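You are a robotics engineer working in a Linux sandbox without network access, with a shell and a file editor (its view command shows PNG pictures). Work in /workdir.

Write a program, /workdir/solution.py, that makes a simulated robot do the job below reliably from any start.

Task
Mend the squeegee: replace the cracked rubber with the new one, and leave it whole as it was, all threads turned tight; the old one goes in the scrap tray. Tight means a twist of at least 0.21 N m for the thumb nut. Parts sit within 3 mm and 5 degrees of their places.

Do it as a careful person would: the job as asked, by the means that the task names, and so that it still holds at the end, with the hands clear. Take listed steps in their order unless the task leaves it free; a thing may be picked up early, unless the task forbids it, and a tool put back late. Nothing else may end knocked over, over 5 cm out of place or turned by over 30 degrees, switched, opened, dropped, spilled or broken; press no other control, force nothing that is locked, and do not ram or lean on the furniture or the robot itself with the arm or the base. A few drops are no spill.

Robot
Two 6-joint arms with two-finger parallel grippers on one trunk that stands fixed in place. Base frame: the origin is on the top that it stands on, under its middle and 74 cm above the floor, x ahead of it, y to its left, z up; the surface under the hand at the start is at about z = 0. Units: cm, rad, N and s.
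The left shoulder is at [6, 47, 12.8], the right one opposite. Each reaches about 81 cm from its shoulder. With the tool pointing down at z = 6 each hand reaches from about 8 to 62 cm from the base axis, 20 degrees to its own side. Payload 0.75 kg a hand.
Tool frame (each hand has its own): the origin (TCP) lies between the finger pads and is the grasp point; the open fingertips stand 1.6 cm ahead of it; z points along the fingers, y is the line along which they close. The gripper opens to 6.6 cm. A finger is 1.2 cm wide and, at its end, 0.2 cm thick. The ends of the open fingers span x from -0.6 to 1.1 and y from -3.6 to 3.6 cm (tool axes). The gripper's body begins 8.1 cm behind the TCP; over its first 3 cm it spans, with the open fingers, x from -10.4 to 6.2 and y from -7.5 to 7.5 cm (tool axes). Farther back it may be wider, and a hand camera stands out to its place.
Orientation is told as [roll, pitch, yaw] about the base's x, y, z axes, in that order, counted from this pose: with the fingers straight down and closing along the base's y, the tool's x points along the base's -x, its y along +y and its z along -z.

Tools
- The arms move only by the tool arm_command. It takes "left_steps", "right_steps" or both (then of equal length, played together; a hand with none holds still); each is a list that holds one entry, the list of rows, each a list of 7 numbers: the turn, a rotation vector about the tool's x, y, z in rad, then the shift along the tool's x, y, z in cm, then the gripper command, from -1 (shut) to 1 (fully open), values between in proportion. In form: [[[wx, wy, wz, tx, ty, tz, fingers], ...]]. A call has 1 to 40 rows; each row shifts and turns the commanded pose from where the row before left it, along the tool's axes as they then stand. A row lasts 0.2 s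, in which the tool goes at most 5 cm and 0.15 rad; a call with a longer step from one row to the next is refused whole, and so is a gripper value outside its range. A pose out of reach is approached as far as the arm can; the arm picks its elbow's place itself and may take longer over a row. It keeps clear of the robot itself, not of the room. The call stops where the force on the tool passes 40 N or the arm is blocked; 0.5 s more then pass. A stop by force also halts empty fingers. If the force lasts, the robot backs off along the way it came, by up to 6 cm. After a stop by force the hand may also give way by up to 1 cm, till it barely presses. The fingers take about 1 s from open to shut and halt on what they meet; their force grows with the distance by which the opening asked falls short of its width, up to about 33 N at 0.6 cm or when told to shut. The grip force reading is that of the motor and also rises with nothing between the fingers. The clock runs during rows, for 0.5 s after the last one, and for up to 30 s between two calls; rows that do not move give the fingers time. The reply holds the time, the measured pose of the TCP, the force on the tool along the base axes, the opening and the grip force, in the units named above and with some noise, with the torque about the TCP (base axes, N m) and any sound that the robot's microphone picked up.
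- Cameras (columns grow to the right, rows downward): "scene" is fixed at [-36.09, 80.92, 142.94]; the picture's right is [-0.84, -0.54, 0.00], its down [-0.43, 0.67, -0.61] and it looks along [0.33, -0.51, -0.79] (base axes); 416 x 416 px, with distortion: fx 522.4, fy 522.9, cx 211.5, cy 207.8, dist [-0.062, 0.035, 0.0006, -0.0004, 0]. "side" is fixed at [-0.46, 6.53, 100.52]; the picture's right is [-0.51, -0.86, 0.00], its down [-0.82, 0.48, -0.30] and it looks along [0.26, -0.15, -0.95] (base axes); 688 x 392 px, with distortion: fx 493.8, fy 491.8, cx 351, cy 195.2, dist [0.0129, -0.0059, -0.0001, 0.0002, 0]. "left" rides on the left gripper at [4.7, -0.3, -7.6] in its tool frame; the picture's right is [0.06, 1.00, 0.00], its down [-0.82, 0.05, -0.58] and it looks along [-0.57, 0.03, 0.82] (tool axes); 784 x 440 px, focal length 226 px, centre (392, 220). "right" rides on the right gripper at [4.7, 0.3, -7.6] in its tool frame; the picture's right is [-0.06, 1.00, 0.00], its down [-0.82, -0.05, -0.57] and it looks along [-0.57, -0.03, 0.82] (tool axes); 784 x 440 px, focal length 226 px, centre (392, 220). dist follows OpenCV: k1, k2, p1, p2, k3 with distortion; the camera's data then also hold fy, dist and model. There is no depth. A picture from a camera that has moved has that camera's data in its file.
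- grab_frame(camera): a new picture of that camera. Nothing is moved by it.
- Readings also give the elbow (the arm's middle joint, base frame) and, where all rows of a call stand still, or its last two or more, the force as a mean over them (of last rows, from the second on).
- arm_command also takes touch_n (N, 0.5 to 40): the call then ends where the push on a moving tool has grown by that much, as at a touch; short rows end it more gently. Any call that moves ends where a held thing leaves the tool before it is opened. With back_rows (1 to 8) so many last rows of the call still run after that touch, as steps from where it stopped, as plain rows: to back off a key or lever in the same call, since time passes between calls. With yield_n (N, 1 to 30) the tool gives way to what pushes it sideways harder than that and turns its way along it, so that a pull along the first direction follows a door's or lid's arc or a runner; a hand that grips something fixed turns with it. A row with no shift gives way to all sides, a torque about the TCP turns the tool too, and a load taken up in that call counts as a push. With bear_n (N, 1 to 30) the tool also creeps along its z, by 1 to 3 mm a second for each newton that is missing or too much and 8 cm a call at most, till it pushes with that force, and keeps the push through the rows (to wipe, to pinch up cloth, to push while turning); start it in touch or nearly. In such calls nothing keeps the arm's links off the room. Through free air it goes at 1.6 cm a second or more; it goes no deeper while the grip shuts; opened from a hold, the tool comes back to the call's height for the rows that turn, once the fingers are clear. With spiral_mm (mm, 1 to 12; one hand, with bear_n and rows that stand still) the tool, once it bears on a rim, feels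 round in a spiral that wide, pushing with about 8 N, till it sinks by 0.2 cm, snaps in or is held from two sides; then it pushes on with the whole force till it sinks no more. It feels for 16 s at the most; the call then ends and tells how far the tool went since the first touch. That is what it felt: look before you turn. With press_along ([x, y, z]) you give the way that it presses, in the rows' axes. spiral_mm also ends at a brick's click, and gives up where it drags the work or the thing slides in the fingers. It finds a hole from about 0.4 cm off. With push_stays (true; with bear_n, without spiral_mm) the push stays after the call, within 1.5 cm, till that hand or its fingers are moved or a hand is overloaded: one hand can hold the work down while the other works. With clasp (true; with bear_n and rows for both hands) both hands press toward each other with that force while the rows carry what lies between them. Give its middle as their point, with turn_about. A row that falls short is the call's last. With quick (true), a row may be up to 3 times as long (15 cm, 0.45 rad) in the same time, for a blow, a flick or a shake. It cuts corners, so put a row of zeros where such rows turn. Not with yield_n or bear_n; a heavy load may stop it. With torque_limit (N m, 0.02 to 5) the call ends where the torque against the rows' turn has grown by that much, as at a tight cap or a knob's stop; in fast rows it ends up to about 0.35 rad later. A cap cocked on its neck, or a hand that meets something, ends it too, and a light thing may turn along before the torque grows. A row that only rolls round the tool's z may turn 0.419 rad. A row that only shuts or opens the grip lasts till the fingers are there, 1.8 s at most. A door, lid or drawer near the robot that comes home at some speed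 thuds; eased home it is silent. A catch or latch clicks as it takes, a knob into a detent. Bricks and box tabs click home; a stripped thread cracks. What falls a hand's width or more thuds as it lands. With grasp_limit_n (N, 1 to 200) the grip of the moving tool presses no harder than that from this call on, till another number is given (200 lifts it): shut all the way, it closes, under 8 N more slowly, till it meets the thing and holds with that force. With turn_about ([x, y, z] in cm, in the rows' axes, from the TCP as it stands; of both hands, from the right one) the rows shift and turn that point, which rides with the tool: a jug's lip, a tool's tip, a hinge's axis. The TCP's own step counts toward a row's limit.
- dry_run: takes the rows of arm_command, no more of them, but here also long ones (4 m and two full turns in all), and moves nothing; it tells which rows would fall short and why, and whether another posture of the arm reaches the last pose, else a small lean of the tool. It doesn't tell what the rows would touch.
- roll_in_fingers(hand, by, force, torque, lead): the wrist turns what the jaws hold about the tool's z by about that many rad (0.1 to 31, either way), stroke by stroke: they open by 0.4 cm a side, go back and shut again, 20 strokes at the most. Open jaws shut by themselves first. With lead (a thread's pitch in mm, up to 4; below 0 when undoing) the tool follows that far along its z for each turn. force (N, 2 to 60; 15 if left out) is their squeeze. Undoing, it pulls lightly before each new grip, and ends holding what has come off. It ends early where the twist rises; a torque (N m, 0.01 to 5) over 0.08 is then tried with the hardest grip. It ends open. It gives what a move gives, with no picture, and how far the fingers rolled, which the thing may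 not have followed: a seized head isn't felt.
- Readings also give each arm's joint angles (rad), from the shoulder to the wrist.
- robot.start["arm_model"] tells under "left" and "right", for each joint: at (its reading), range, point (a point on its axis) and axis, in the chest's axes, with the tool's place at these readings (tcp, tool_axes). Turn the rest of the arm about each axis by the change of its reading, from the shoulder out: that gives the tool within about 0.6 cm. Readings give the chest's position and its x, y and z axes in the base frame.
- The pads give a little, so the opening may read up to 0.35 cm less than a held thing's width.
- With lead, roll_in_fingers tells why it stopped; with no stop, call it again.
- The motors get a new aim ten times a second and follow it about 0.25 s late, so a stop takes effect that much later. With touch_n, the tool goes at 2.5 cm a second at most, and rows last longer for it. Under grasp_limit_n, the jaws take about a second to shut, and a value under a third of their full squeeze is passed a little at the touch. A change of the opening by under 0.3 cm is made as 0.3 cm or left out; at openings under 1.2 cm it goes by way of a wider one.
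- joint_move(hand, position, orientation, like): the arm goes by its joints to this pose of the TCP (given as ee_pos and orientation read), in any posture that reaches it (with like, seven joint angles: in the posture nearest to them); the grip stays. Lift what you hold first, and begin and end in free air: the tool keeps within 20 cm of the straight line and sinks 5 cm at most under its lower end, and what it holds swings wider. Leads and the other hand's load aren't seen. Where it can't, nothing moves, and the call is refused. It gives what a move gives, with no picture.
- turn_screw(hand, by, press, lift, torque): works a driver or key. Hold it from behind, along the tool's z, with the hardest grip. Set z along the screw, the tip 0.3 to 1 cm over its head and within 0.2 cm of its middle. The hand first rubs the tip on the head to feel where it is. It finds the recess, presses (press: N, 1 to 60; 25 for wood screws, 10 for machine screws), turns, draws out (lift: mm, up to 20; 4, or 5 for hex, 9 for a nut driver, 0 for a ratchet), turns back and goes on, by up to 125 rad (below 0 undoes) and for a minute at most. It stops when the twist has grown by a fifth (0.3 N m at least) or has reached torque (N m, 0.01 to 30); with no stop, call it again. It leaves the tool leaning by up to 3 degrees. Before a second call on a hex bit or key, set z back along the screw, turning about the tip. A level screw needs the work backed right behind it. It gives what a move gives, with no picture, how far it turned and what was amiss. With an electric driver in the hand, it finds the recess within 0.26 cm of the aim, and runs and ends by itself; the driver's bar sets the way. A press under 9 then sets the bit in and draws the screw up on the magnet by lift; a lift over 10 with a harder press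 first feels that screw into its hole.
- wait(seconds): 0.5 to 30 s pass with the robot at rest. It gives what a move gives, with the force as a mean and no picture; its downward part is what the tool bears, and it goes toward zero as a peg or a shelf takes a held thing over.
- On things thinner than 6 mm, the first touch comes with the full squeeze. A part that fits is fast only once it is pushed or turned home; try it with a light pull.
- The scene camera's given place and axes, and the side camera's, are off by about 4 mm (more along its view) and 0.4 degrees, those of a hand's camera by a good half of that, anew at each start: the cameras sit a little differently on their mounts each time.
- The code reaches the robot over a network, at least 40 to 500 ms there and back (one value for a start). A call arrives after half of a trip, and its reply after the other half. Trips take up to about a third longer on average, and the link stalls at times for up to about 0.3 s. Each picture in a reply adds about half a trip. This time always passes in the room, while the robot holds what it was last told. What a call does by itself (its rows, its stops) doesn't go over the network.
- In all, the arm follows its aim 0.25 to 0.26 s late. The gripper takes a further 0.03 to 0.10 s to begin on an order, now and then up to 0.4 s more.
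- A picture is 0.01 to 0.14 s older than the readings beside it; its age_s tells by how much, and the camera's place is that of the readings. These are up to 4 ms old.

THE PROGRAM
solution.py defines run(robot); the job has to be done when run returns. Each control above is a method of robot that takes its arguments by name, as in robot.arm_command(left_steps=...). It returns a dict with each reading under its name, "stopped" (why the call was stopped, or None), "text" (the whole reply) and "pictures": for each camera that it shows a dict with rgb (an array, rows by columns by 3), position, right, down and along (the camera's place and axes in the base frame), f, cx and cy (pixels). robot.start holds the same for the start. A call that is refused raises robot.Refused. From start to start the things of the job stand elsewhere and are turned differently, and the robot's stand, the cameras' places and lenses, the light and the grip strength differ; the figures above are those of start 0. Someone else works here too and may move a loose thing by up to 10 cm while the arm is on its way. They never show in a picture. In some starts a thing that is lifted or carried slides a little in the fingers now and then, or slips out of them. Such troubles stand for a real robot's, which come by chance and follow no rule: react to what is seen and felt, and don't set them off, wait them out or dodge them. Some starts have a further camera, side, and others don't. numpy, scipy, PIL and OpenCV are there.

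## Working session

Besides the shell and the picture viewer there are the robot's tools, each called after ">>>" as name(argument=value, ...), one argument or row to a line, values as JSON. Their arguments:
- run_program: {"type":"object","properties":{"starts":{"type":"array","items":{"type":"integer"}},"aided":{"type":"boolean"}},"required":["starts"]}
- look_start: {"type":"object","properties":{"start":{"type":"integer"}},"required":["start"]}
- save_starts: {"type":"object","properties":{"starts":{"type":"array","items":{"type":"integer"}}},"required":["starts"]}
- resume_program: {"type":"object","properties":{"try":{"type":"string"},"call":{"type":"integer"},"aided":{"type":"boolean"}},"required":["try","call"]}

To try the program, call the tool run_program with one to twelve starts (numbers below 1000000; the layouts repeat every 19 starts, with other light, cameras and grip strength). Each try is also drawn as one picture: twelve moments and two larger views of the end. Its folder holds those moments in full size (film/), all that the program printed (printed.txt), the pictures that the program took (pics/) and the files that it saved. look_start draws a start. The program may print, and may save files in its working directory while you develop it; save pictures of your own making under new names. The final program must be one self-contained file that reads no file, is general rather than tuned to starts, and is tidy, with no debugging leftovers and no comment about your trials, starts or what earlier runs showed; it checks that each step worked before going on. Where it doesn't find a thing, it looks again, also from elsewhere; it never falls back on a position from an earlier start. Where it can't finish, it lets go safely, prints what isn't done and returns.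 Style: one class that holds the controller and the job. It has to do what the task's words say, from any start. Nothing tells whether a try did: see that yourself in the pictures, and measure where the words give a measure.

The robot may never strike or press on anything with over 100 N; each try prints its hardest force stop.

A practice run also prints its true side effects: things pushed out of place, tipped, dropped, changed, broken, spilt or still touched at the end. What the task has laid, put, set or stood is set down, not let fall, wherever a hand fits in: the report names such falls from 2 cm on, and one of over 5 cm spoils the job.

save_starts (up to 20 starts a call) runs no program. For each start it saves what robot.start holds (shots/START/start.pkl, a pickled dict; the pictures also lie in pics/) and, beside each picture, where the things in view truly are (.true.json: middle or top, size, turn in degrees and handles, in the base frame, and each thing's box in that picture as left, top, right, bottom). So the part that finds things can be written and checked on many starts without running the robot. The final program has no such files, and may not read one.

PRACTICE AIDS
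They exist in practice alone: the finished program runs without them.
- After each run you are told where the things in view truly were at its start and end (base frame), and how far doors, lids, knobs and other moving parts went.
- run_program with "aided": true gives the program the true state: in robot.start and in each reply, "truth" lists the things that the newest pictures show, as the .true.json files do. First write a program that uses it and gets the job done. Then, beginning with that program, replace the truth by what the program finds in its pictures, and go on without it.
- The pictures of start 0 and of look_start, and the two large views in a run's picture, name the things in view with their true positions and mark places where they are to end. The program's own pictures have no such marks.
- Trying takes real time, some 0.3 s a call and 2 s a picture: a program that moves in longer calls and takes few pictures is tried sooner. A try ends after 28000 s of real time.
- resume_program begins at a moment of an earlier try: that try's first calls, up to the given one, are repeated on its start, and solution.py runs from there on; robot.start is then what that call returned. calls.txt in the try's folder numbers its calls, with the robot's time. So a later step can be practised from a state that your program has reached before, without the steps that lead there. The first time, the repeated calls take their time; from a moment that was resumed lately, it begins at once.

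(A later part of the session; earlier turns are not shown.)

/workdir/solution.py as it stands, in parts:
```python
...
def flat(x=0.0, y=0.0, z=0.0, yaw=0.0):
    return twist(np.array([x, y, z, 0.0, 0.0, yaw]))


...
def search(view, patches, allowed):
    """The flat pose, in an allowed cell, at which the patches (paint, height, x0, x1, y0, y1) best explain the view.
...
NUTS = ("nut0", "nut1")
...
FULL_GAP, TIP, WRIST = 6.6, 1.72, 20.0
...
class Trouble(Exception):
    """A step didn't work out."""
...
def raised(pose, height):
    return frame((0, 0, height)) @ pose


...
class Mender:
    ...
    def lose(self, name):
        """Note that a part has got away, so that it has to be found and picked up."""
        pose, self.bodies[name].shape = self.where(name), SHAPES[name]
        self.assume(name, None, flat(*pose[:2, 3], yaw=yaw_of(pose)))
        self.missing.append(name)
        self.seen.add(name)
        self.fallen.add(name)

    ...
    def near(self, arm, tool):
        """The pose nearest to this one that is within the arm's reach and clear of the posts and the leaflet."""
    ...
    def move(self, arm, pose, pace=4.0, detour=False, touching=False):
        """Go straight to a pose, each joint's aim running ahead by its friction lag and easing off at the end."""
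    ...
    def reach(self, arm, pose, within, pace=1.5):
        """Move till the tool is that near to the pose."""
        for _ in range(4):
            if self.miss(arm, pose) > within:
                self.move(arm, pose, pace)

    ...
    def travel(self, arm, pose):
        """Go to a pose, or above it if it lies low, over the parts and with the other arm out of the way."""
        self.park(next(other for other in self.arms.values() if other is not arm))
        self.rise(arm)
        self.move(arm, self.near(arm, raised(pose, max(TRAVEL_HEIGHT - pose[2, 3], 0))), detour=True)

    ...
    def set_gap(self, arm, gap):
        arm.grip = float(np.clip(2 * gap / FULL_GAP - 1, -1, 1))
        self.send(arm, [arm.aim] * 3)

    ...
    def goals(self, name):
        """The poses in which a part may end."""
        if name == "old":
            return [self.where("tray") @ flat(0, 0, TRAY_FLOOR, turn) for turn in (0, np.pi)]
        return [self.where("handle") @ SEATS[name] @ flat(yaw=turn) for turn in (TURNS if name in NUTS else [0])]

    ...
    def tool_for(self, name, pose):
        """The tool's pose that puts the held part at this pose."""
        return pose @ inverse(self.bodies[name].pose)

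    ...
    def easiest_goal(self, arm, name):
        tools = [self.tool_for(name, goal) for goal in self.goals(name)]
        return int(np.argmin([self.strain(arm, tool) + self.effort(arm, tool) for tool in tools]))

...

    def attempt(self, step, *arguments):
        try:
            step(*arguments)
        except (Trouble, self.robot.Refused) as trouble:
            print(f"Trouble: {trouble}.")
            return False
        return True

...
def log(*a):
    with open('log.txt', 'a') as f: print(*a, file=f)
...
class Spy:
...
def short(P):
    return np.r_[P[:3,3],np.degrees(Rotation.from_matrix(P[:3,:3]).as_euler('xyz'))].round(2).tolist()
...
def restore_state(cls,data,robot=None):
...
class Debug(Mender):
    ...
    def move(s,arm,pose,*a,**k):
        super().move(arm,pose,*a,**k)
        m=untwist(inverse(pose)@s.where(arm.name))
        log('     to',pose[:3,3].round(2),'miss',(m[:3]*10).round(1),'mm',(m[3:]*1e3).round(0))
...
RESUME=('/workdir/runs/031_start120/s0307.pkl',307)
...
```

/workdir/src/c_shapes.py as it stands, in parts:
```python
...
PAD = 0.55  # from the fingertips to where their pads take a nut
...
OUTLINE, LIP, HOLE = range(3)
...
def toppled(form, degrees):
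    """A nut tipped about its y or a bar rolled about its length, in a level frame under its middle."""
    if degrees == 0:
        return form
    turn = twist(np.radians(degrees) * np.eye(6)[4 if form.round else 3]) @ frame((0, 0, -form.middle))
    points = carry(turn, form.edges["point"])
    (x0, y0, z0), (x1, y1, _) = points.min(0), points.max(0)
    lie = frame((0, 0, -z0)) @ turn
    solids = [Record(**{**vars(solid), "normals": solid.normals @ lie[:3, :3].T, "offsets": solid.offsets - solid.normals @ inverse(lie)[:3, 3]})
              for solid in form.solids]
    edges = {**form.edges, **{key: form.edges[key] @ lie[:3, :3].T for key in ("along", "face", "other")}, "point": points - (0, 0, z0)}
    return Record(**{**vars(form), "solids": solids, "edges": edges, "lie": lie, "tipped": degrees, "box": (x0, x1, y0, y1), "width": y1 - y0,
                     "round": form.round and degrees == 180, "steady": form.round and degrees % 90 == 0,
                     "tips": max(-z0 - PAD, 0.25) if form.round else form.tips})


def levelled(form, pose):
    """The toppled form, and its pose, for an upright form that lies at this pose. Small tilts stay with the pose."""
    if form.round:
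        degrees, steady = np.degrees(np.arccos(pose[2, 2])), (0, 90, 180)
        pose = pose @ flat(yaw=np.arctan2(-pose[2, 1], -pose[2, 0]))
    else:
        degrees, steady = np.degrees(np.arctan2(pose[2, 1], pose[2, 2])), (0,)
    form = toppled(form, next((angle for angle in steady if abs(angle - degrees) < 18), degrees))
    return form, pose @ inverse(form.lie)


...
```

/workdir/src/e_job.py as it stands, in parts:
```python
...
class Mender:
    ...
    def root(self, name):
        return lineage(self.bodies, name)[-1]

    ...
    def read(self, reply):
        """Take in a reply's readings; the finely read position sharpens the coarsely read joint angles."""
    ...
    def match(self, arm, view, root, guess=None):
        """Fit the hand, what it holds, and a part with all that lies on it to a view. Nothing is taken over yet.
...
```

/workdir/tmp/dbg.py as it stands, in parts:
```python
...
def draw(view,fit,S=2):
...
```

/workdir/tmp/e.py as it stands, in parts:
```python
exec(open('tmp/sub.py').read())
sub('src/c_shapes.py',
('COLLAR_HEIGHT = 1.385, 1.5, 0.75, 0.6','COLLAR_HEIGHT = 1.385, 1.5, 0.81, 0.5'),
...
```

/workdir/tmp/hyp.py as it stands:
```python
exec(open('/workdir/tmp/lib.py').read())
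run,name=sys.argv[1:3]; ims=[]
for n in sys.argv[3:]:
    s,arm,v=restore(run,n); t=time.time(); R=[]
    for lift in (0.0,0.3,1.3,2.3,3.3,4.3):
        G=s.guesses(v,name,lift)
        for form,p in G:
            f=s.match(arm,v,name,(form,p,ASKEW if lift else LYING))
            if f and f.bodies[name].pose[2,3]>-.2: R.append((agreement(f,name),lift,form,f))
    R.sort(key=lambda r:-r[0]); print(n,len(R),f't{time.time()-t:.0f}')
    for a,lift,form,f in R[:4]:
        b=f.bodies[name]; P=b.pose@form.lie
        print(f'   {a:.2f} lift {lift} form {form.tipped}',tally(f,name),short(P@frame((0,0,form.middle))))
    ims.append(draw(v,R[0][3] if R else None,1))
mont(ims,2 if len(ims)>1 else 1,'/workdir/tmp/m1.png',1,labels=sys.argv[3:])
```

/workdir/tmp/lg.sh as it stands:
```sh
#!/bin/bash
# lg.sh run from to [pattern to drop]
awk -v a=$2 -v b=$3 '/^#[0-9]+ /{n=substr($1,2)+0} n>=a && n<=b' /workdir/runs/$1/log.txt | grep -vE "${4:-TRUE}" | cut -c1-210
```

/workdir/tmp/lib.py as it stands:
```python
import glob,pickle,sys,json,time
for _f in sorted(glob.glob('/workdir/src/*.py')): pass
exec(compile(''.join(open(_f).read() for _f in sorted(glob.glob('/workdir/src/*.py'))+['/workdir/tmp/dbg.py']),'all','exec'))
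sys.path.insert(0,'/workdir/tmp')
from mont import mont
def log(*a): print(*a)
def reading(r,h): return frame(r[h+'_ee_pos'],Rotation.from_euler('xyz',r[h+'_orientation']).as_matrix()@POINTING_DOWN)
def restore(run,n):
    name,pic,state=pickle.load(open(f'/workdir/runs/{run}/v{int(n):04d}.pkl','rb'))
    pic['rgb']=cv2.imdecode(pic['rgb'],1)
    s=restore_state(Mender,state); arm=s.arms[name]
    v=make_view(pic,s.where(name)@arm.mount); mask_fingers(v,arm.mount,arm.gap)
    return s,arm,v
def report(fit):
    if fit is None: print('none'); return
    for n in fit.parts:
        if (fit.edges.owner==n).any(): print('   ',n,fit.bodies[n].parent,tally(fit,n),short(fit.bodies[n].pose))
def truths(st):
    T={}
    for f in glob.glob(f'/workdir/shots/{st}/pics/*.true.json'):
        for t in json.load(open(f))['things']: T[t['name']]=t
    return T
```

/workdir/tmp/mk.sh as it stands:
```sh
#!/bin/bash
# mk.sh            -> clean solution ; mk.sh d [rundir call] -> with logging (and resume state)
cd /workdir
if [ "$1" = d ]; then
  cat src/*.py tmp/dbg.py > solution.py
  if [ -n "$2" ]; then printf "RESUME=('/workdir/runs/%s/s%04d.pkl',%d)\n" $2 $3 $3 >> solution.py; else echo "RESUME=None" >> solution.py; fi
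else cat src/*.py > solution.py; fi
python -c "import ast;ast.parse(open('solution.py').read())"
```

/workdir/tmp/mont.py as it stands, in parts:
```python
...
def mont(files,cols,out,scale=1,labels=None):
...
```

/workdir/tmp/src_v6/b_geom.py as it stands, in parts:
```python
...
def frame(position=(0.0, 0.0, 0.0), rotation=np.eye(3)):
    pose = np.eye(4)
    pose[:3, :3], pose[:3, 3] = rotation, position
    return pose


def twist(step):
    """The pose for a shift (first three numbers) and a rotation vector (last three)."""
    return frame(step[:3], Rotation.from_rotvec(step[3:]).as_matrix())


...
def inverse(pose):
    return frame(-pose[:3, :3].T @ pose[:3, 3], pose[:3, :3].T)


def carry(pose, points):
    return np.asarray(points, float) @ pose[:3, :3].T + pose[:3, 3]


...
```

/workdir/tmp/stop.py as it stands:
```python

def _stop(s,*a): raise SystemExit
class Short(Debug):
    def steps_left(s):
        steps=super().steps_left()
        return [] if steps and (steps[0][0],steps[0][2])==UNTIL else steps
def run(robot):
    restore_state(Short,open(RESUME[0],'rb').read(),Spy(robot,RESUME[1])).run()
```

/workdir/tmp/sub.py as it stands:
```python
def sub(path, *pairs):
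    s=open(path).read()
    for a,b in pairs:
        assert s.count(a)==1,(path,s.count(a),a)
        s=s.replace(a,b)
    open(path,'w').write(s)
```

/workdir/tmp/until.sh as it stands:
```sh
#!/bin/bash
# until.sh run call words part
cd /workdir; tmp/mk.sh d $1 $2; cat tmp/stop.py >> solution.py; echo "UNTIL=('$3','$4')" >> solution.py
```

```bash
cd /workdir; cat > tmp/ov.py <<'E'
exec(open('/workdir/tmp/lib.py').read())
ims=[]
for p in sys.argv[1:]:
    run,n,name=p.split('/')
    s,arm,v=restore(run,n)
    fit=s.match(arm,v,s.root(name)); report(fit)
    e=fit.edges; c=e.pixel[e.owner==name].mean(0) if (e.owner==name).any() else np.array([392,200])
    S=3; im=draw(v,fit,S)
    ims.append(cv2.getRectSubPix(im,(200*S,240*S),(float(c[0]*S),float(max(c[1],120)*S)))[...,::-1].copy())
mont(ims,min(len(ims),3),'/workdir/tmp/m1.png',1 if len(ims)<3 else .8,labels=[a[9:] for a in sys.argv[1:]])
E
cat tmp/mont.py | head -20; python tmp/ov.py 033_start120/{320,326,332}/strip
```

```text
import cv2,numpy as np,sys
def mont(files,cols,out,scale=1,labels=None):
    ims=[]
    for i,f in enumerate(files):
        im=cv2.imread(f) if isinstance(f,str) else f.copy()
        if scale!=1: im=cv2.resize(im,None,fx=scale,fy=scale,interpolation=cv2.INTER_AREA if scale<1 else cv2.INTER_CUBIC)
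        cv2.putText(im,str(labels[i] if labels else i),(5,20),0,0.6,(0,255,255),2)
        ims.append(im)
    h=max(i.shape[0] for i in ims);w=max(i.shape[1] for i in ims)
    rows=(len(ims)+cols-1)//cols
    M=np.zeros((rows*h,cols*w,3),np.uint8)
    for i,im in enumerate(ims):
        r,c=divmod(i,cols);M[r*h:r*h+im.shape[0],c*w:c*w+im.shape[1]]=im
    cv2.imwrite(out,M)
if __name__=='__main__':
    mont([f'shots/{s}/pics/000_scene.png' for s in range(19)],5,'tmp/m_scene.png')
    mont([f'shots/{s}/pics/000_side.png' for s in range(9)],3,'tmp/m_side1.png')
    mont([f'shots/{s}/pics/000_side.png' for s in range(9,19)],3,'tmp/m_side2.png',labels=list(range(9,19)))
    strip None 62/120+15/56 [18.9, 0.58, 0.96, -0.08, 0.14, -63.86]
    strip None 60/118+20/48 [18.84, 0.62, 0.96, 0.05, 0.35, -63.58]
    strip None 28/61+5/28 [18.85, 0.61, 0.96, 0.05, 0.35, -63.5]
```

View /workdir/tmp/m1.png

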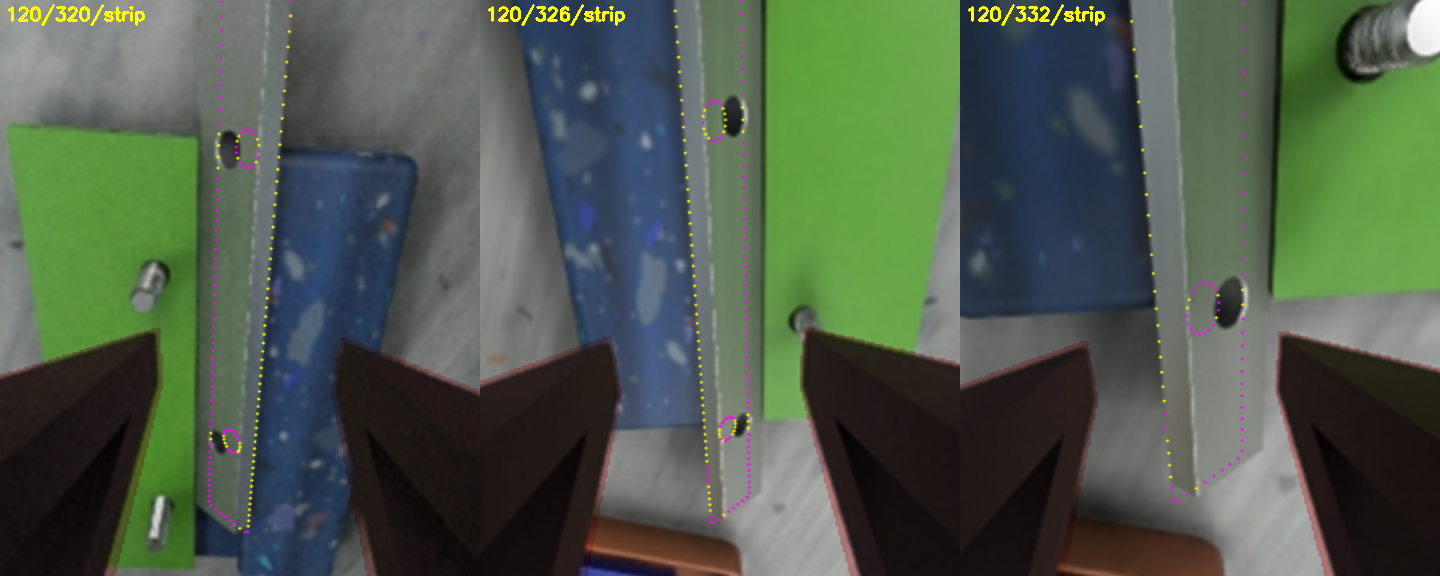

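```bash
cd /workdir; python - <<'E'
exec(open('tmp/sub.py').read())
s=open('src/c_shapes.py').read()
a=s.index('    turn = twist(np.radians(degrees)'); b=s.index('def levelled')
s=s[:a]+'''    turn = twist(np.radians(degrees) * np.eye(6)[4 if form.round else 3]) @ frame((0, 0, -form.middle))
    points = carry(turn, form.edges["point"])
    (x0, y0, z0), (x1, y1, _) = points.min(0), points.max(0)
    lie = frame((0, 0, -z0)) @ turn
    solids = [Record(**{**vars(solid), "normals": solid.normals @ lie[:3, :3].T, "offsets": solid.offsets - solid.normals @ inverse(lie)[:3, 3]})
              for solid in form.solids]
    edges = {**form.edges, **{key: form.edges[key] @ lie[:3, :3].T for key in ("along", "face", "other")}, "point": points - (0, 0, z0)}
    flanks = {**edges, "face": edges["other"], "other": edges["face"]}  # a metal flank that is turned up shows its lips, too
    edges = {key: np.r_[edges[key], flanks[key][edges["lengthwise"] & (edges["kind"] == LIP)]] for key in edges}
    return Record(**{**vars(form), "solids": solids, "edges": edges, "lie": lie, "tipped": degrees, "box": (x0, x1, y0, y1), "width": y1 - y0,
                     "round": form.round and degrees == 180, "steady": form.round and degrees % 90 == 0,
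                     "tips": max(-z0 - PAD, 0.25) if form.round else form.tips})


'''+s[b:]
open('src/c_shapes.py','w').write(s)
E
sed -i 's/\[\.\.\.,::-1\]\.copy())$/.copy())/' tmp/ov.py; python tmp/ov.py 033_start120/{320,326,332}/strip; OMP_NUM_THREADS=1 python tmp/hyp.py 031_start120 strip 315 320 | cut -c1-100
```

```text
    strip None 147/240+50/56 [18.65, 0.44, 0.94, 0.2, 0.18, -63.63]
    strip None 152/234+43/48 [18.6, 0.42, 0.96, 0.05, 0.35, -63.75]
    strip None 52/121+5/28 [18.85, 0.61, 0.96, 0.05, 0.35, -63.5]
315 20 t1
   0.93 lift 0.3 form 35 232/240+52/56 [18.71, 0.55, 2.11, 47.02, 0.36, -63.76]
   0.93 lift 0.3 form 75 231/240+52/56 [18.71, 0.55, 2.11, 47.22, 0.37, -63.76]
   0.93 lift 1.3 form 35 232/240+52/56 [18.64, 0.53, 2.13, 47.01, 0.36, -63.76]
   0.93 lift 1.3 form 75 231/240+52/56 [18.76, 0.58, 2.13, 47.2, 0.35, -63.77]
320 20 t1
   0.93 lift 0.3 form 35 204/214+52/56 [18.71, 0.54, 2.1, 47.71, 0.43, -63.63]
   0.93 lift 0.3 form 75 204/214+52/56 [18.72, 0.55, 2.1, 48.07, 0.41, -63.64]
   0.93 lift 1.3 form 35 204/214+52/56 [18.66, 0.51, 2.12, 47.73, 0.42, -63.62]
   0.93 lift 1.3 form 75 204/214+52/56 [18.77, 0.55, 2.12, 48.09, 0.4, -63.64]
```

```bash
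cd /workdir; tmp/until.sh 031_start120 307 fit nut0
```

```text
(no output)
```

>>> resume_program(
  try="031_start120",
  call=307,
  aided=true,
)

```text
start 120: the program ran to its end; ended at 613 s after 82 calls; force stops 0; side effects: none; picture: runs/034_start120/film.png
truly, at the start (base frame, cm): squeegee handle middle [20.6, -2.9, 2.2], turned -62.0 degrees; new rubber middle [16.8, -23.1, 0.5], turned 30.0 degrees; clamp strip middle [17.7, -4.4, 2.2], turned -62.0 degrees; thumb nut middle [15.4, 0.0, 3.3], turned -62.0 degrees; thumb nut middle [20.1, -8.8, 3.3], turned -62.0 degrees; cracked rubber middle [16.5, -5.0, 1.4], turned -62.0 degrees; scrap top [16.0, 24.3, 0.4], turned -81.0 degrees; squeegee leaflet middle [50.5, 8.6, 13.3], turned -83.0 degrees; scrap tray middle [16.0, 24.3, 1.3], turned -81.0 degrees
truly, at the end (base frame, cm): squeegee handle middle [20.5, -2.7, 2.2], turned -64.0 degrees; new rubber middle [16.4, -4.7, 1.4], turned -64.0 degrees; clamp strip middle [17.7, -4.1, 2.2], turned -64.0 degrees; thumb nut middle [12.4, -14.7, 0.8], turned 23.0 degrees; thumb nut middle [29.3, -14.7, 0.8], turned -1.0 degrees; cracked rubber middle [15.7, 24.3, 0.9], turned -81.0 degrees; scrap top [16.0, 24.2, 0.4], turned -81.0 degrees; scrap tray middle [16.0, 24.2, 1.3], turned -81.0 degrees
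Trouble: the clamp strip doesn't lie where it was put.
The squeegee is mended.
```

```bash
cd /workdir; r=$(ls runs | tail -1); tmp/lg.sh $r 317 360 "TRUE (thumb|crack|new|squee|scrap)|     to |guess" | cut -c1-130 | head -90
```

```text
#317 grab left
      TRUE clamp strip [18.1, 0.5, 2.1] -64.0 47 [0.9, 3.3]
   fit strip  {'strip': '116/120+19/56'} tool [-0.02 -0.03 -0.13  0.   -0.   -0.  ]
       strip~47 None [18.69, 0.54, 0.95, 0.08, 0.39, -63.67]
   -> True
== take_off strip @317
== plan strip .. @317
   -> left 5.17 cost 6.2 0.0 True
== approach left strip 5.171859916555725 .. @317
#318 t=512.0 l 3  pos [18.12, 1.03, 11.56] q6 1.749 F [2.6, -10.6, 1.6] Tz -0.02 gap 3.38 0.1   
#319 t=515.8 l 16  pos [17.91, 2.4, 12.46] q6 0.169 F [1.3, -3.4, -0.6] Tz 0.03 gap 3.38 0.1   
== sight left strip @319
#320 grab left
      TRUE clamp strip [18.1, 0.5, 2.1] -64.0 47 [0.9, 3.3]
   fit strip  {'strip': '132/240+49/56'} tool [ 0.05  0.04  0.01 -0.    0.   -0.  ]
       strip~47 None [18.66, 0.46, 0.94, 0.22, 0.21, -63.6]
   -> True
#321 t=517.9 l 6  pos [15.85, 5.95, 8.68] q6 0.192 F [0.9, -2.7, -0.4] Tz 0.0 gap 3.38 0.0   
#322 t=519.7 l 6  pos [15.82, 5.9, 6.25] q6 0.192 F [-0.7, 2.8, -1.8] Tz 0.02 gap 3.38 0.1   
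#323 grab left
      TRUE clamp strip [18.1, 0.5, 2.1] -64.0 47 [0.9, 3.3]
   fit strip  {'strip': '167/240+47/56'} tool [ 0.06  0.03 -0.01 -0.    0.   -0.  ]
       strip~47 None [18.63, 0.43, 0.92, 0.13, 0.02, -63.49]
#324 t=522.1 l 7  pos [15.72, 5.81, 2.77] q6 0.194 F [1.5, -4.6, -0.3] Tz -0.01 gap 3.38 0.1   
#325 grab left
      TRUE clamp strip [18.1, 0.5, 2.1] -64.0 47 [0.9, 3.3]
   fit strip  {'strip': '178/226+41/48'} tool [ 0.04  0.02 -0.01 -0.   -0.    0.  ]
       strip~47 None [18.64, 0.4, 0.9, -0.26, -0.12, -63.47]
#326 t=523.9 l 3  pos [15.69, 5.78, 2.76] q6 0.194 F [1.1, -4.8, 0.1] Tz -0.01 gap 0.72 32.4   
#327 t=526.7 l 11  pos [15.82, 6.04, 7.0] q6 0.195 F [2.5, -8.6, -0.6] Tz 0.04 gap 0.72 33.0   
#328 grab left
      TRUE clamp strip [18.2, 0.6, 6.3] -64.0 91 [5.0, 7.7]
   fit left  {'strip': '65/133+5/36'} tool [ 0.  0.  0. -0.  0.  0.]
== free_spot left strip () @328
#329 grab scene
#330 grab side
   -> [30.0, 11.0, 0.0, 0.0, 0.0, -78.49]
== set_down left strip .. @330
#331 t=529.5 l 6  pos [15.87, 6.28, 8.63] q6 0.18 F [-0.4, -0.7, -2.8] Tz -0.03 gap 0.72 33.1   
#332 t=532.5 l 12  pos [29.62, 17.11, 8.64] q6 -0.819 F [4.0, -3.5, 1.0] Tz 0.02 gap 0.72 32.9   
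#333 grab left
      TRUE clamp strip [30.5, 10.9, 8.3] -79.0 62 [7.0, 9.6]
   fit left  {'strip': '90/129+8/36'} tool [ 0.  0.  0.  0. -0. -0.]
#334 t=534.9 l 8  pos [29.34, 17.23, 3.18] q6 -0.871 F [0.2, -1.0, -0.3] Tz -0.09 gap 0.72 32.3   
#335 t=536.9 l 7  pos [29.34, 17.26, 1.79] q6 -0.887 F [-3.3, 3.0, -1.7] Tz 0.0 gap 0.72 32.8   
#336 t=537.8 l 2  pos [29.34, 17.25, 1.81] q6 -0.887 F [-1.6, 1.1, -0.2] Tz -0.1 gap 0.72 33.1   
#337 t=539.4 l 3  pos [28.97, 17.02, 2.2] q6 -0.883 F [-4.1, 2.7, 7.9] Tz 0.0 gap 3.31 0.1   
#338 t=542.0 l 9  pos [29.19, 16.8, 8.82] q6 -0.499 F [0.6, -0.6, -1.0] Tz -0.03 gap 3.42 0.1   
== lose strip @338
!! TROUBLE in set_down the clamp strip doesn't lie where it was put
== recover @338
== find strip @338
#339 t=545.6 l 15  pos [30.92, 11.15, 12.95] q6 -2.016 F [-1.9, 4.8, -3.6] Tz -0.02 gap 3.42 0.1   
== sight left strip @339
#340 grab left
      TRUE clamp strip [31.0, 11.2, 0.4] -78.0 0 [0.0, 0.8]
   fit strip  {'strip': '57/112+1/56'} tool [ 0.02 -0.04  0.    0.    0.   -0.  ]
       strip None [31.29, 11.3, -0.0, -0.0, -0.0, -78.24]
   -> True
== deliver strip @340
== plan strip .. @340
   -> left 4.92 cost 1.6 0.0 True
== approach left strip 4.917718659026721 .. @340
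#341 t=547.1 l 3  pos [30.88, 11.05, 12.95] q6 -2.016 F [0.8, -1.7, 0.2] Tz 0.02 gap 3.72 0.0   
#342 t=550.9 l 16  pos [30.75, 12.69, 12.85] q6 -0.468 F [3.3, -3.9, 1.2] Tz -0.09 gap 3.72 0.0   
== sight left strip @342
#343 grab left
      TRUE clamp strip [31.0, 11.2, 0.4] -78.0 0 [0.0, 0.8]
   fit strip  {'strip': '120/120+52/56'} tool [ 0.02 -0.03 -0.03  0.    0.    0.  ]
       strip None [31.35, 11.28, -0.0, -0.0, -0.0, -78.34]
   -> True
#344 t=552.9 l 6  pos [31.03, 11.13, 8.79] q6 -0.449 F [2.5, -3.8, 1.0] Tz 0.02 gap 3.72 0.0   
#345 t=554.9 l 7  pos [31.03, 11.38, 5.49] q6 -0.452 F [-4.7, 5.9, -1.7] Tz -0.06 gap 3.72 0.0   
#346 t=556.5 l 5  pos [31.07, 11.24, 5.15] q6 -0.452 F [-4.3, 6.0, -2.5] Tz 0.0 gap 3.72 0.1   
#347 grab left
      TRUE clamp strip [31.0, 11.2, 0.4] -78.0 0 [0.0, 0.8]
   fit strip  {'strip': '103/105+44/48'} tool [ 0.   -0.03  0.03  0.    0.    0.  ]
       strip None [31.39, 11.29, -0.0, -0.0, -0.0, -78.27]
#348 t=558.6 l 7  pos [31.35, 11.03, 1.87] q6 -0.45 F [2.1, -2.6, -0.5] Tz -0.04 gap 3.72 0.0   
#349 grab left
      TRUE clamp strip [31.0, 11.2, 0.4] -78.0 0 [0.0, 0.8]
   fit strip  {'strip': '91/100+43/48'} tool [ 0.01 -0.    0.02 -0.    0.   -0.  ]
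       strip None [31.4, 11.29, -0.0, -0.0, -0.01, -78.33]
#350 t=560.4 l 5  pos [31.28, 11.13, 1.85] q6 -0.452 F [-2.8, 3.6, -1.7] Tz 0.03 gap 3.72 0.1   
#351 t=561.8 l 3  pos [31.29, 11.13, 1.87] q6 -0.452 F [-3.8, 5.5, 0.2] Tz -0.01 gap 2.39 32.7   
#352 t=564.8 l 12  pos [31.46, 11.15, 7.08] q6 -0.457 F [5.9, -6.5, -0.3] Tz 0.0 gap 2.39 33.6   
#353 grab left
      TRUE clamp strip [31.2, 11.2, 5.6] -79.0 0 [5.2, 6.0]
   fit left  {'strip': '27/83+40/48'} tool [0. 0. 0. 0. 0. 0.]
== slip_on left strip @353
```

```bash
cd /workdir; mkdir -p tmp/src_v7; cp src/*.py tmp/src_v7/; cat > tmp/drop2.py <<'E'

class Dropper(Debug):
    def drop(s,arm,name):
        s.left=getattr(s,'left',None) or dict(DROPS)
        if not hasattr(s,'rng'): s.rng=np.random.default_rng(int(abs(s.robot.start['left_ee_pos'][0]*1000+s.robot.start['right_ee_pos'][1]*77))+SEED)
        if s.left.get(name,0)<=0: return
        s.left[name]-=1; r=s.rng
        goal=s.goals(name)[s.easiest_goal(arm,name)]
        spread=(3,3.5) if name in NUTS else (6,5.5)
        at=raised(goal,r.uniform(5.3,7.3)-goal[2,3])@flat(r.uniform(-1,1)*spread[0],r.uniform(-1,1)*spread[1],0,r.normal()*.2)
        end=s.near(arm,s.tool_for(name,at)); a=r.uniform(0,6.28)
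        start=s.near(arm,frame((3*np.cos(a),3*np.sin(a),0))@end)
        s.travel(arm,start); s.reach(arm,start,.5)
        log('=== DROP',name,s.robot.n,short(inverse(goal)@at))
        arm.grip=float(np.clip(2*(arm.gap+1.5)/FULL_GAP-1,-1,1))
        s.move(arm,end,1.5,touching=True)
        s.set_gap(arm,1.1); s.lose(name)
        raise Trouble('harness drop')
    def slip_on(s,arm,name): s.drop(arm,name); super().slip_on(arm,name)
    def lay_in_tray(s,arm,name): s.drop(arm,name); super().lay_in_tray(arm,name)
def run(robot):
    if RESUME: restore_state(Dropper,open(RESUME[0],'rb').read(),Spy(robot,RESUME[1])).run()
    else: Dropper(Spy(robot)).run()
E
tmp/mk.sh d; cat tmp/drop2.py >> solution.py; echo "SEED,DROPS=0,dict(old=2,new=3,strip=3,nut0=2,nut1=2)" >> solution.py
sed -i 's/^    def attempt(self, step, \*arguments):$/&/; s/print(f"Trouble: {trouble}.")/pass/' solution.py
cat > tmp/droplog2.py <<'E'
import sys,re,glob
NAMES={'old':'cracked rubber','new':'new rubber','strip':'clamp strip','nut0':'thumb nut','nut1':'thumb nut'}
for f in sorted(glob.glob(f'/workdir/runs/{sys.argv[1]}*/log.txt')):
    L=open(f).read().split('\n'); print('-----',f.split('/')[-2]); cur=None; out=''
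    for i,l in enumerate(L):
        m=re.match(r'== lose (\w+) @(\d+)',l)
        if m: cur=m.group(1); seen=False; out+=f'\n{cur}@{m.group(2)}'
        if l.startswith('!!') and 'harness' not in l: out+=' !'+re.sub(r'the |first |second |thumb |clamp |cracked |new |nut |rubber |strip ','',l[14:])[:34].replace(' ','_')
        m=re.match(r'== (take_off|turn_over|deliver|unscrew|screw_down) (\w+) @(\d+)',l)
        if m and cur==m.group(2): out+=f' {m.group(1)[:4]}{m.group(3)}'
        m=re.match(r'^       (\w+)(~\S+)? None \[(.*)\]',l)
        if m and m.group(1)==cur and not seen:
            seen=True; p=[float(x) for x in m.group(3).split(',')]
            T=[]
            for k in range(i,max(i-200,0),-1):
                if L[k].startswith('#'): break
                if 'TRUE '+NAMES[cur] in L[k]:
                    q=re.search(r'\[(.*?), (.*?), (.*?)\] \S+ (\S+)',L[k]); T.append(((float(q.group(1))-p[0])**2+(float(q.group(2))-p[1])**2,q.group(3),q.group(4)))
            out+=f' saw{m.group(2) or ""}(z{p[2]:.1f} r{p[3]:.0f} p{p[4]:.0f})'+(' true(z%s t%s)'%min(T)[1:] if T else '')
    print(out.strip())
E
```

```text
(no output)
```

>>> run_program(
  starts=[132,133,134,135,136,137,138,139],
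  aided=true,
)

```text
start 132: the program ran to its end; ended at 1425 s after 714 calls; force stops 4, the hardest at 45 N; side effects: none; picture: runs/035_start132/film.png
truly, at the start (base frame, cm): squeegee handle middle [18.6, -12.0, 2.2], turned -26.0 degrees; new rubber middle [37.5, -37.1, 0.5], turned -75.0 degrees; clamp strip middle [17.2, -14.9, 2.2], turned -26.0 degrees; thumb nut middle [12.7, -12.7, 3.3], turned -26.0 degrees; thumb nut middle [21.7, -17.1, 3.3], turned -26.0 degrees; cracked rubber middle [16.6, -16.2, 1.4], turned -26.0 degrees; scrap top [8.2, 21.3, 0.4], turned -79.0 degrees; squeegee leaflet middle [44.2, -3.1, 13.3], turned -98.0 degrees; scrap tray middle [8.2, 21.3, 1.3], turned -79.0 degrees
truly, at the end (base frame, cm): squeegee handle middle [22.3, -5.7, 2.2], turned -32.0 degrees; new rubber middle [19.8, -9.8, 1.4], turned -32.0 degrees; clamp strip middle [22.4, -7.0, 1.8], turned -32.0 degrees; thumb nut middle [11.7, -22.6, 0.8], turned 72.0 degrees; thumb nut middle [18.7, -26.6, 0.8], turned 40.0 degrees; cracked rubber middle [8.1, 21.4, 0.9], turned -80.0 degrees; scrap top [8.2, 21.4, 0.4], turned -79.0 degrees; scrap tray middle [8.2, 21.4, 1.3], turned -79.0 degrees; lid middle [52.0, 79.0, 8.1], turned -80.0 degrees; empty brown ink tub middle [52.0, 79.0, 4.1], turned -80.0 degrees
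Not done: pick up the clamp strip; fit the clamp strip; fit the first thumb nut; screw down the first thumb nut; fit the second thumb nut; screw down the second thumb nut; tighten again the first thumb nut; tighten again the second thumb nut; check the squeegee; check the scrap tray.

start 133: the program ran to its end; ended at 533 s after 301 calls; force stops 0; side effects: none; picture: runs/035_start133/film.png
truly, at the start (base frame, cm): squeegee handle middle [28.7, -7.7, 2.2], turned -112.0 degrees; new rubber middle [24.8, -29.3, 0.5], turned -131.0 degrees; clamp strip middle [25.7, -6.5, 2.2], turned -112.0 degrees; thumb nut middle [27.5, -1.8, 3.3], turned -112.0 degrees; thumb nut middle [23.8, -11.1, 3.3], turned -112.0 degrees; cracked rubber middle [24.4, -5.9, 1.4], turned -112.0 degrees; scrap top [32.6, 21.9, 0.4], turned -79.0 degrees; scrap tray middle [32.6, 21.9, 1.3], turned -79.0 degrees; squeegee leaflet middle [54.8, -5.0, 13.3], turned -85.0 degrees
truly, at the end (base frame, cm): squeegee handle middle [28.1, -8.0, 2.2], turned -112.0 degrees; new rubber middle [24.8, -29.3, 0.5], turned -131.0 degrees; clamp strip middle [17.6, -0.3, 0.4], turned -112.0 degrees; thumb nut middle [12.7, -14.5, 0.8], turned -14.0 degrees; thumb nut middle [19.6, -20.2, 0.8], turned -38.0 degrees; cracked rubber middle [52.6, 34.7, 3.2], turned -78.0 degrees; scrap top [47.2, 34.9, 0.4], turned -78.0 degrees; scrap tray middle [47.2, 34.9, 1.3], turned -78.0 degrees
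Not done: find the cracked rubber; scrap the cracked rubber; fit the new rubber; fit the clamp strip; fit the first thumb nut; screw down the first thumb nut; fit the second thumb nut; screw down the second thumb nut; tighten again the first thumb nut; tighten again the second thumb nut; check the squeegee; check the scrap tray.

start 134: the program crashed; ended at 1053 s after 634 calls; force stops 0; side effects: none; picture: runs/035_start134/film.png
truly, at the start (base frame, cm): squeegee handle middle [25.0, 4.3, 2.2], turned -81.0 degrees; new rubber middle [34.4, -32.1, 0.5], turned 105.0 degrees; clamp strip middle [21.8, 3.8, 2.2], turned -81.0 degrees; thumb nut middle [21.0, 8.8, 3.3], turned -81.0 degrees; thumb nut middle [22.5, -1.1, 3.3], turned -81.0 degrees; cracked rubber middle [20.4, 3.6, 1.4], turned -81.0 degrees; scrap top [28.9, 31.5, 0.4], turned -96.0 degrees; scrap tray middle [28.9, 31.5, 1.3], turned -96.0 degrees; squeegee leaflet middle [58.5, 7.9, 13.3], turned -78.0 degrees
truly, at the end (base frame, cm): squeegee handle middle [24.9, 4.2, 2.2], turned -81.0 degrees; new rubber middle [20.3, 3.4, 1.4], turned -80.0 degrees; clamp strip middle [21.6, 3.6, 2.2], turned 99.0 degrees; thumb nut middle [23.2, 9.1, 2.4], turned 115.0 degrees; thumb nut middle [34.9, 6.2, 0.8], turned 28.0 degrees; cracked rubber middle [29.0, 31.5, 0.9], turned -96.0 degrees; scrap top [29.0, 31.5, 0.4], turned -96.0 degrees; scrap tray middle [29.0, 31.5, 1.3], turned -96.0 degrees; squeegee leaflet middle [58.5, 7.9, 13.3], turned -78.0 degrees
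Traceback (most recent call last):
  File "solution.py", line 1769, in run
    else: Dropper(Spy(robot)).run()
          ~~~~~~~~~~~~~~~~~~~~~~~^^
  File "solution.py", line 1632, in run
    if not self.attempt(*tried[-1][1:]) and not any(self.attempt(self.recover) for _ in range(3)):
           ~~~~~~~~~~~~^^^^^^^^^^^^^^^^
  File "solution.py", line 1621, in attempt
    step(*arguments)
    ~~~~^^^^^^^^^^^^
  File "solution.py", line 1733, in g
    try: r=f(s,*a,**k)
           ~^^^^^^^^^^
  File "solution.py", line 1156, in find
    if self.sight(arm, name):
       ~~~~~~~~~~^^^^^^^^^^^
  File "solution.py", line 1733, in g
    try: r=f(s,*a,**k)
           ~^^^^^^^^^^
  File "solution.py", line 1099, in sight
    fits.append(self.match(arm, view, name, (*levelled(SHAPES[name], body.pose @ body.shape.lie), ASKEW)))
                ~~~~~~~~~~^^^^^^^^^^^^^^^^^^^^^^^^^^^^^^^^^^^^^^^^^^^^^^^^^^^^^^^^^^^^^^^^^^^^^^^^^^^^^^^
  File "solution.py", line 1714, in match
    if guess is not None and guess[0].tipped and agreement(fit,root)<.7: return fit
                                                 ~~~~~~~~~^^^^^^^^^^
  File "solution.py", line 499, in agreement
    groups += [own & fit.edges.hole] * (body.parent is None and body.shape.round)
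              ~~~~~~~~~~~~~~~~~~~~~~~^~~~~~~~~~~~~~~~~~~~~~~~~~~~~~~~~~~~~~~~~~~~
TypeError: can't multiply sequence by non-int of type 'numpy.bool'

start 135: the program ran to its end; ended at 612 s after 357 calls; force stops 0; side effects: none; picture: runs/035_start135/film.png
truly, at the start (base frame, cm): squeegee handle middle [37.0, 1.9, 2.2], turned -8.0 degrees; new rubber middle [27.0, -29.7, 0.5], turned -25.0 degrees; clamp strip middle [36.6, -1.3, 2.2], turned -8.0 degrees; thumb nut middle [31.6, -0.6, 3.3], turned -8.0 degrees; thumb nut middle [41.5, -2.0, 3.3], turned -8.0 degrees; cracked rubber middle [36.4, -2.7, 1.4], turned -8.0 degrees; scrap top [43.6, 22.4, 0.4], turned -90.0 degrees; scrap tray middle [43.6, 22.4, 1.3], turned -90.0 degrees; squeegee leaflet middle [62.9, -2.3, 13.3], turned -96.0 degrees
truly, at the end (base frame, cm): squeegee handle middle [36.5, 1.8, 2.2], turned -7.0 degrees; new rubber middle [27.0, -29.7, 0.5], turned -25.0 degrees; clamp strip middle [34.1, -18.9, 0.4], turned -7.0 degrees; thumb nut middle [28.0, -11.2, 0.8], turned 101.0 degrees; thumb nut middle [36.1, -11.0, 0.8], turned 113.0 degrees; cracked rubber middle [32.4, 24.6, 2.2], turned -90.0 degrees; scrap top [39.3, 21.4, 0.4], turned -90.0 degrees; scrap tray middle [39.3, 21.4, 1.3], turned -90.0 degrees
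Not done: pick up the cracked rubber; scrap the cracked rubber; fit the new rubber; fit the clamp strip; fit the first thumb nut; screw down the first thumb nut; fit the second thumb nut; screw down the second thumb nut; tighten again the first thumb nut; tighten again the second thumb nut; check the squeegee; check the scrap tray.

start 136: the program ran to its end; ended at 970 s after 594 calls; force stops 8, the hardest at 54 N; side effects: none; picture: runs/035_start136/film.png
truly, at the start (base frame, cm): squeegee handle middle [11.9, -18.2, 2.2], turned -83.0 degrees; new rubber middle [30.6, -6.8, 0.5], turned -164.0 degrees; clamp strip middle [8.7, -18.5, 2.2], turned -83.0 degrees; thumb nut middle [8.1, -13.6, 3.3], turned -83.0 degrees; thumb nut middle [9.2, -23.5, 3.3], turned -83.0 degrees; cracked rubber middle [7.3, -18.7, 1.4], turned -83.0 degrees; scrap top [15.4, 17.4, 0.4], turned -81.0 degrees; lid middle [57.0, 79.0, 8.1], turned -80.0 degrees; squeegee leaflet middle [53.4, -9.2, 13.3], turned -89.0 degrees; empty brown ink tub middle [57.0, 79.0, 4.1], turned -80.0 degrees; scrap tray middle [15.4, 17.4, 1.3], turned -81.0 degrees
truly, at the end (base frame, cm): squeegee handle middle [12.1, -17.7, 2.2], turned -84.0 degrees; new rubber middle [7.6, -18.2, 1.4], turned 96.0 degrees; clamp strip middle [10.9, -16.7, 1.9], turned -85.0 degrees; thumb nut middle [22.8, -17.4, 0.8], turned -15.0 degrees; thumb nut middle [22.9, -27.4, 0.8], turned -33.0 degrees; cracked rubber middle [15.4, 17.4, 0.9], turned 100.0 degrees; scrap top [15.3, 17.4, 0.4], turned -80.0 degrees; scrap tray middle [15.3, 17.4, 1.3], turned -80.0 degrees; lid middle [57.0, 79.0, 8.1], turned -80.0 degrees
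Not done: fit the clamp strip; fit the first thumb nut; screw down the first thumb nut; fit the second thumb nut; screw down the second thumb nut; tighten again the first thumb nut; tighten again the second thumb nut; check the squeegee; check the scrap tray.

start 137: the program crashed; ended at 995 s after 551 calls; force stops 0; side effects: none; picture: runs/035_start137/film.png
truly, at the start (base frame, cm): squeegee handle middle [35.1, 3.7, 2.2], turned -55.0 degrees; new rubber middle [26.5, -24.7, 0.5], turned 129.0 degrees; clamp strip middle [32.5, 1.9, 2.2], turned -55.0 degrees; thumb nut middle [29.6, 5.9, 3.3], turned -55.0 degrees; thumb nut middle [35.4, -2.2, 3.3], turned -55.0 degrees; cracked rubber middle [31.3, 1.0, 1.4], turned -55.0 degrees; scrap top [32.0, 29.3, 0.4], turned -110.0 degrees; scrap tray middle [32.0, 29.3, 1.3], turned -110.0 degrees; squeegee leaflet middle [56.8, 8.8, 13.3], turned -89.0 degrees
truly, at the end (base frame, cm): squeegee handle middle [36.2, 4.9, 2.2], turned -57.0 degrees; new rubber middle [32.4, 2.4, 1.4], turned -57.0 degrees; clamp strip middle [33.4, 3.1, 2.2], turned -56.0 degrees; thumb nut middle [34.9, 5.2, 2.2], turned -56.0 degrees; thumb nut middle [30.4, -10.0, 0.8], turned 67.0 degrees; cracked rubber middle [35.2, 29.4, 0.9], turned -110.0 degrees; scrap tray middle [32.0, 29.3, 1.3], turned -110.0 degrees; squeegee leaflet middle [56.8, 8.8, 13.3], turned -89.0 degrees
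Traceback (most recent call last):
  File "solution.py", line 1769, in run
    else: Dropper(Spy(robot)).run()
          ~~~~~~~~~~~~~~~~~~~~~~~^^
  File "solution.py", line 1632, in run
    if not self.attempt(*tried[-1][1:]) and not any(self.attempt(self.recover) for _ in range(3)):
           ~~~~~~~~~~~~^^^^^^^^^^^^^^^^
  File "solution.py", line 1621, in attempt
    step(*arguments)
    ~~~~^^^^^^^^^^^^
  File "solution.py", line 1733, in g
    try: r=f(s,*a,**k)
           ~^^^^^^^^^^
  File "solution.py", line 1156, in find
    if self.sight(arm, name):
       ~~~~~~~~~~^^^^^^^^^^^
  File "solution.py", line 1733, in g
    try: r=f(s,*a,**k)
           ~^^^^^^^^^^
  File "solution.py", line 1099, in sight
    fits.append(self.match(arm, view, name, (*levelled(SHAPES[name], body.pose @ body.shape.lie), ASKEW)))
                ~~~~~~~~~~^^^^^^^^^^^^^^^^^^^^^^^^^^^^^^^^^^^^^^^^^^^^^^^^^^^^^^^^^^^^^^^^^^^^^^^^^^^^^^^
  File "solution.py", line 1714, in match
    if guess is not None and guess[0].tipped and agreement(fit,root)<.7: return fit
                                                 ~~~~~~~~~^^^^^^^^^^
  File "solution.py", line 499, in agreement
    groups += [own & fit.edges.hole] * (body.parent is None and body.shape.round)
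              ~~~~~~~~~~~~~~~~~~~~~~~^~~~~~~~~~~~~~~~~~~~~~~~~~~~~~~~~~~~~~~~~~~~
TypeError: can't multiply sequence by non-int of type 'numpy.bool'

start 138: the program crashed; ended at 1151 s after 616 calls; force stops 0; side effects: none; picture: runs/035_start138/film.png
truly, at the start (base frame, cm): squeegee handle middle [15.0, -23.1, 2.2], turned -98.0 degrees; new rubber middle [32.0, -24.3, 0.5], turned -47.0 degrees; clamp strip middle [11.8, -22.7, 2.2], turned -98.0 degrees; thumb nut middle [12.5, -17.7, 3.3], turned -98.0 degrees; thumb nut middle [11.1, -27.6, 3.3], turned -98.0 degrees; cracked rubber middle [10.4, -22.5, 1.4], turned -98.0 degrees; scrap top [24.2, -0.5, 0.4], turned 17.0 degrees; lid middle [62.0, 79.0, 8.1], turned -80.0 degrees
truly, at the end (base frame, cm): squeegee handle middle [15.9, -22.7, 2.2], turned -97.0 degrees; new rubber middle [11.3, -22.0, 1.4], turned -97.0 degrees; clamp strip middle [12.7, -22.2, 2.2], turned 83.0 degrees; thumb nut middle [15.7, -17.7, 2.4], turned -158.0 degrees; thumb nut middle [25.9, -35.8, 0.8], turned 5.0 degrees; cracked rubber middle [24.1, -0.4, 0.9], turned -163.0 degrees; scrap top [24.2, -0.5, 0.4], turned 17.0 degrees; scrap tray middle [24.2, -0.5, 1.3], turned 17.0 degrees
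Traceback (most recent call last):
  File "solution.py", line 1769, in run
    else: Dropper(Spy(robot)).run()
          ~~~~~~~~~~~~~~~~~~~~~~~^^
  File "solution.py", line 1632, in run
    if not self.attempt(*tried[-1][1:]) and not any(self.attempt(self.recover) for _ in range(3)):
           ~~~~~~~~~~~~^^^^^^^^^^^^^^^^
  File "solution.py", line 1621, in attempt
    step(*arguments)
    ~~~~^^^^^^^^^^^^
  File "solution.py", line 1733, in g
    try: r=f(s,*a,**k)
           ~^^^^^^^^^^
  File "solution.py", line 1156, in find
    if self.sight(arm, name):
       ~~~~~~~~~~^^^^^^^^^^^
  File "solution.py", line 1733, in g
    try: r=f(s,*a,**k)
           ~^^^^^^^^^^
  File "solution.py", line 1099, in sight
    fits.append(self.match(arm, view, name, (*levelled(SHAPES[name], body.pose @ body.shape.lie), ASKEW)))
                ~~~~~~~~~~^^^^^^^^^^^^^^^^^^^^^^^^^^^^^^^^^^^^^^^^^^^^^^^^^^^^^^^^^^^^^^^^^^^^^^^^^^^^^^^
  File "solution.py", line 1714, in match
    if guess is not None and guess[0].tipped and agreement(fit,root)<.7: return fit
                                                 ~~~~~~~~~^^^^^^^^^^
  File "solution.py", line 499, in agreement
    groups += [own & fit.edges.hole] * (body.parent is None and body.shape.round)
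              ~~~~~~~~~~~~~~~~~~~~~~~^~~~~~~~~~~~~~~~~~~~~~~~~~~~~~~~~~~~~~~~~~~~
TypeError: can't multiply sequence by non-int of type 'numpy.bool'

start 139: the program crashed; ended at 1115 s after 702 calls; force stops 0; side effects: none; picture: runs/035_start139/film.png
truly, at the start (base frame, cm): squeegee handle middle [20.6, -2.9, 2.2], turned -62.0 degrees; new rubber middle [16.8, -23.1, 0.5], turned 30.0 degrees; clamp strip middle [17.7, -4.4, 2.2], turned -62.0 degrees; thumb nut middle [15.4, 0.0, 3.3], turned -62.0 degrees; thumb nut middle [20.1, -8.8, 3.3], turned -62.0 degrees; cracked rubber middle [16.5, -5.0, 1.4], turned -62.0 degrees; scrap top [16.0, 24.3, 0.4], turned -81.0 degrees; squeegee leaflet middle [50.5, 8.6, 13.3], turned -83.0 degrees; scrap tray middle [16.0, 24.3, 1.3], turned -81.0 degrees
truly, at the end (base frame, cm): squeegee handle middle [21.3, -2.7, 2.2], turned -61.0 degrees; new rubber middle [17.3, -5.0, 1.4], turned -61.0 degrees; clamp strip middle [18.5, -4.4, 2.2], turned -61.0 degrees; thumb nut middle [20.9, -3.6, 2.3], turned -56.0 degrees; thumb nut middle [12.7, -15.0, 0.8], turned 29.0 degrees; cracked rubber middle [16.3, 24.4, 0.9], turned -81.0 degrees; scrap top [16.4, 24.4, 0.4], turned -80.0 degrees; scrap tray middle [16.4, 24.4, 1.3], turned -80.0 degrees; squeegee leaflet middle [50.5, 8.6, 13.3], turned -83.0 degrees
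Traceback (most recent call last):
  File "solution.py", line 1769, in run
    else: Dropper(Spy(robot)).run()
          ~~~~~~~~~~~~~~~~~~~~~~~^^
  File "solution.py", line 1632, in run
    if not self.attempt(*tried[-1][1:]) and not any(self.attempt(self.recover) for _ in range(3)):
           ~~~~~~~~~~~~^^^^^^^^^^^^^^^^
  File "solution.py", line 1621, in attempt
    step(*arguments)
    ~~~~^^^^^^^^^^^^
  File "solution.py", line 1733, in g
    try: r=f(s,*a,**k)
           ~^^^^^^^^^^
  File "solution.py", line 1156, in find
    if self.sight(arm, name):
       ~~~~~~~~~~^^^^^^^^^^^
  File "solution.py", line 1733, in g
    try: r=f(s,*a,**k)
           ~^^^^^^^^^^
  File "solution.py", line 1099, in sight
    fits.append(self.match(arm, view, name, (*levelled(SHAPES[name], body.pose @ body.shape.lie), ASKEW)))
                ~~~~~~~~~~^^^^^^^^^^^^^^^^^^^^^^^^^^^^^^^^^^^^^^^^^^^^^^^^^^^^^^^^^^^^^^^^^^^^^^^^^^^^^^^
  File "solution.py", line 1714, in match
    if guess is not None and guess[0].tipped and agreement(fit,root)<.7: return fit
                                                 ~~~~~~~~~^^^^^^^^^^
  File "solution.py", line 499, in agreement
    groups += [own & fit.edges.hole] * (body.parent is None and body.shape.round)
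              ~~~~~~~~~~~~~~~~~~~~~~~^~~~~~~~~~~~~~~~~~~~~~~~~~~~~~~~~~~~~~~~~~~~
TypeError: can't multiply sequence by non-int of type 'numpy.bool'
```

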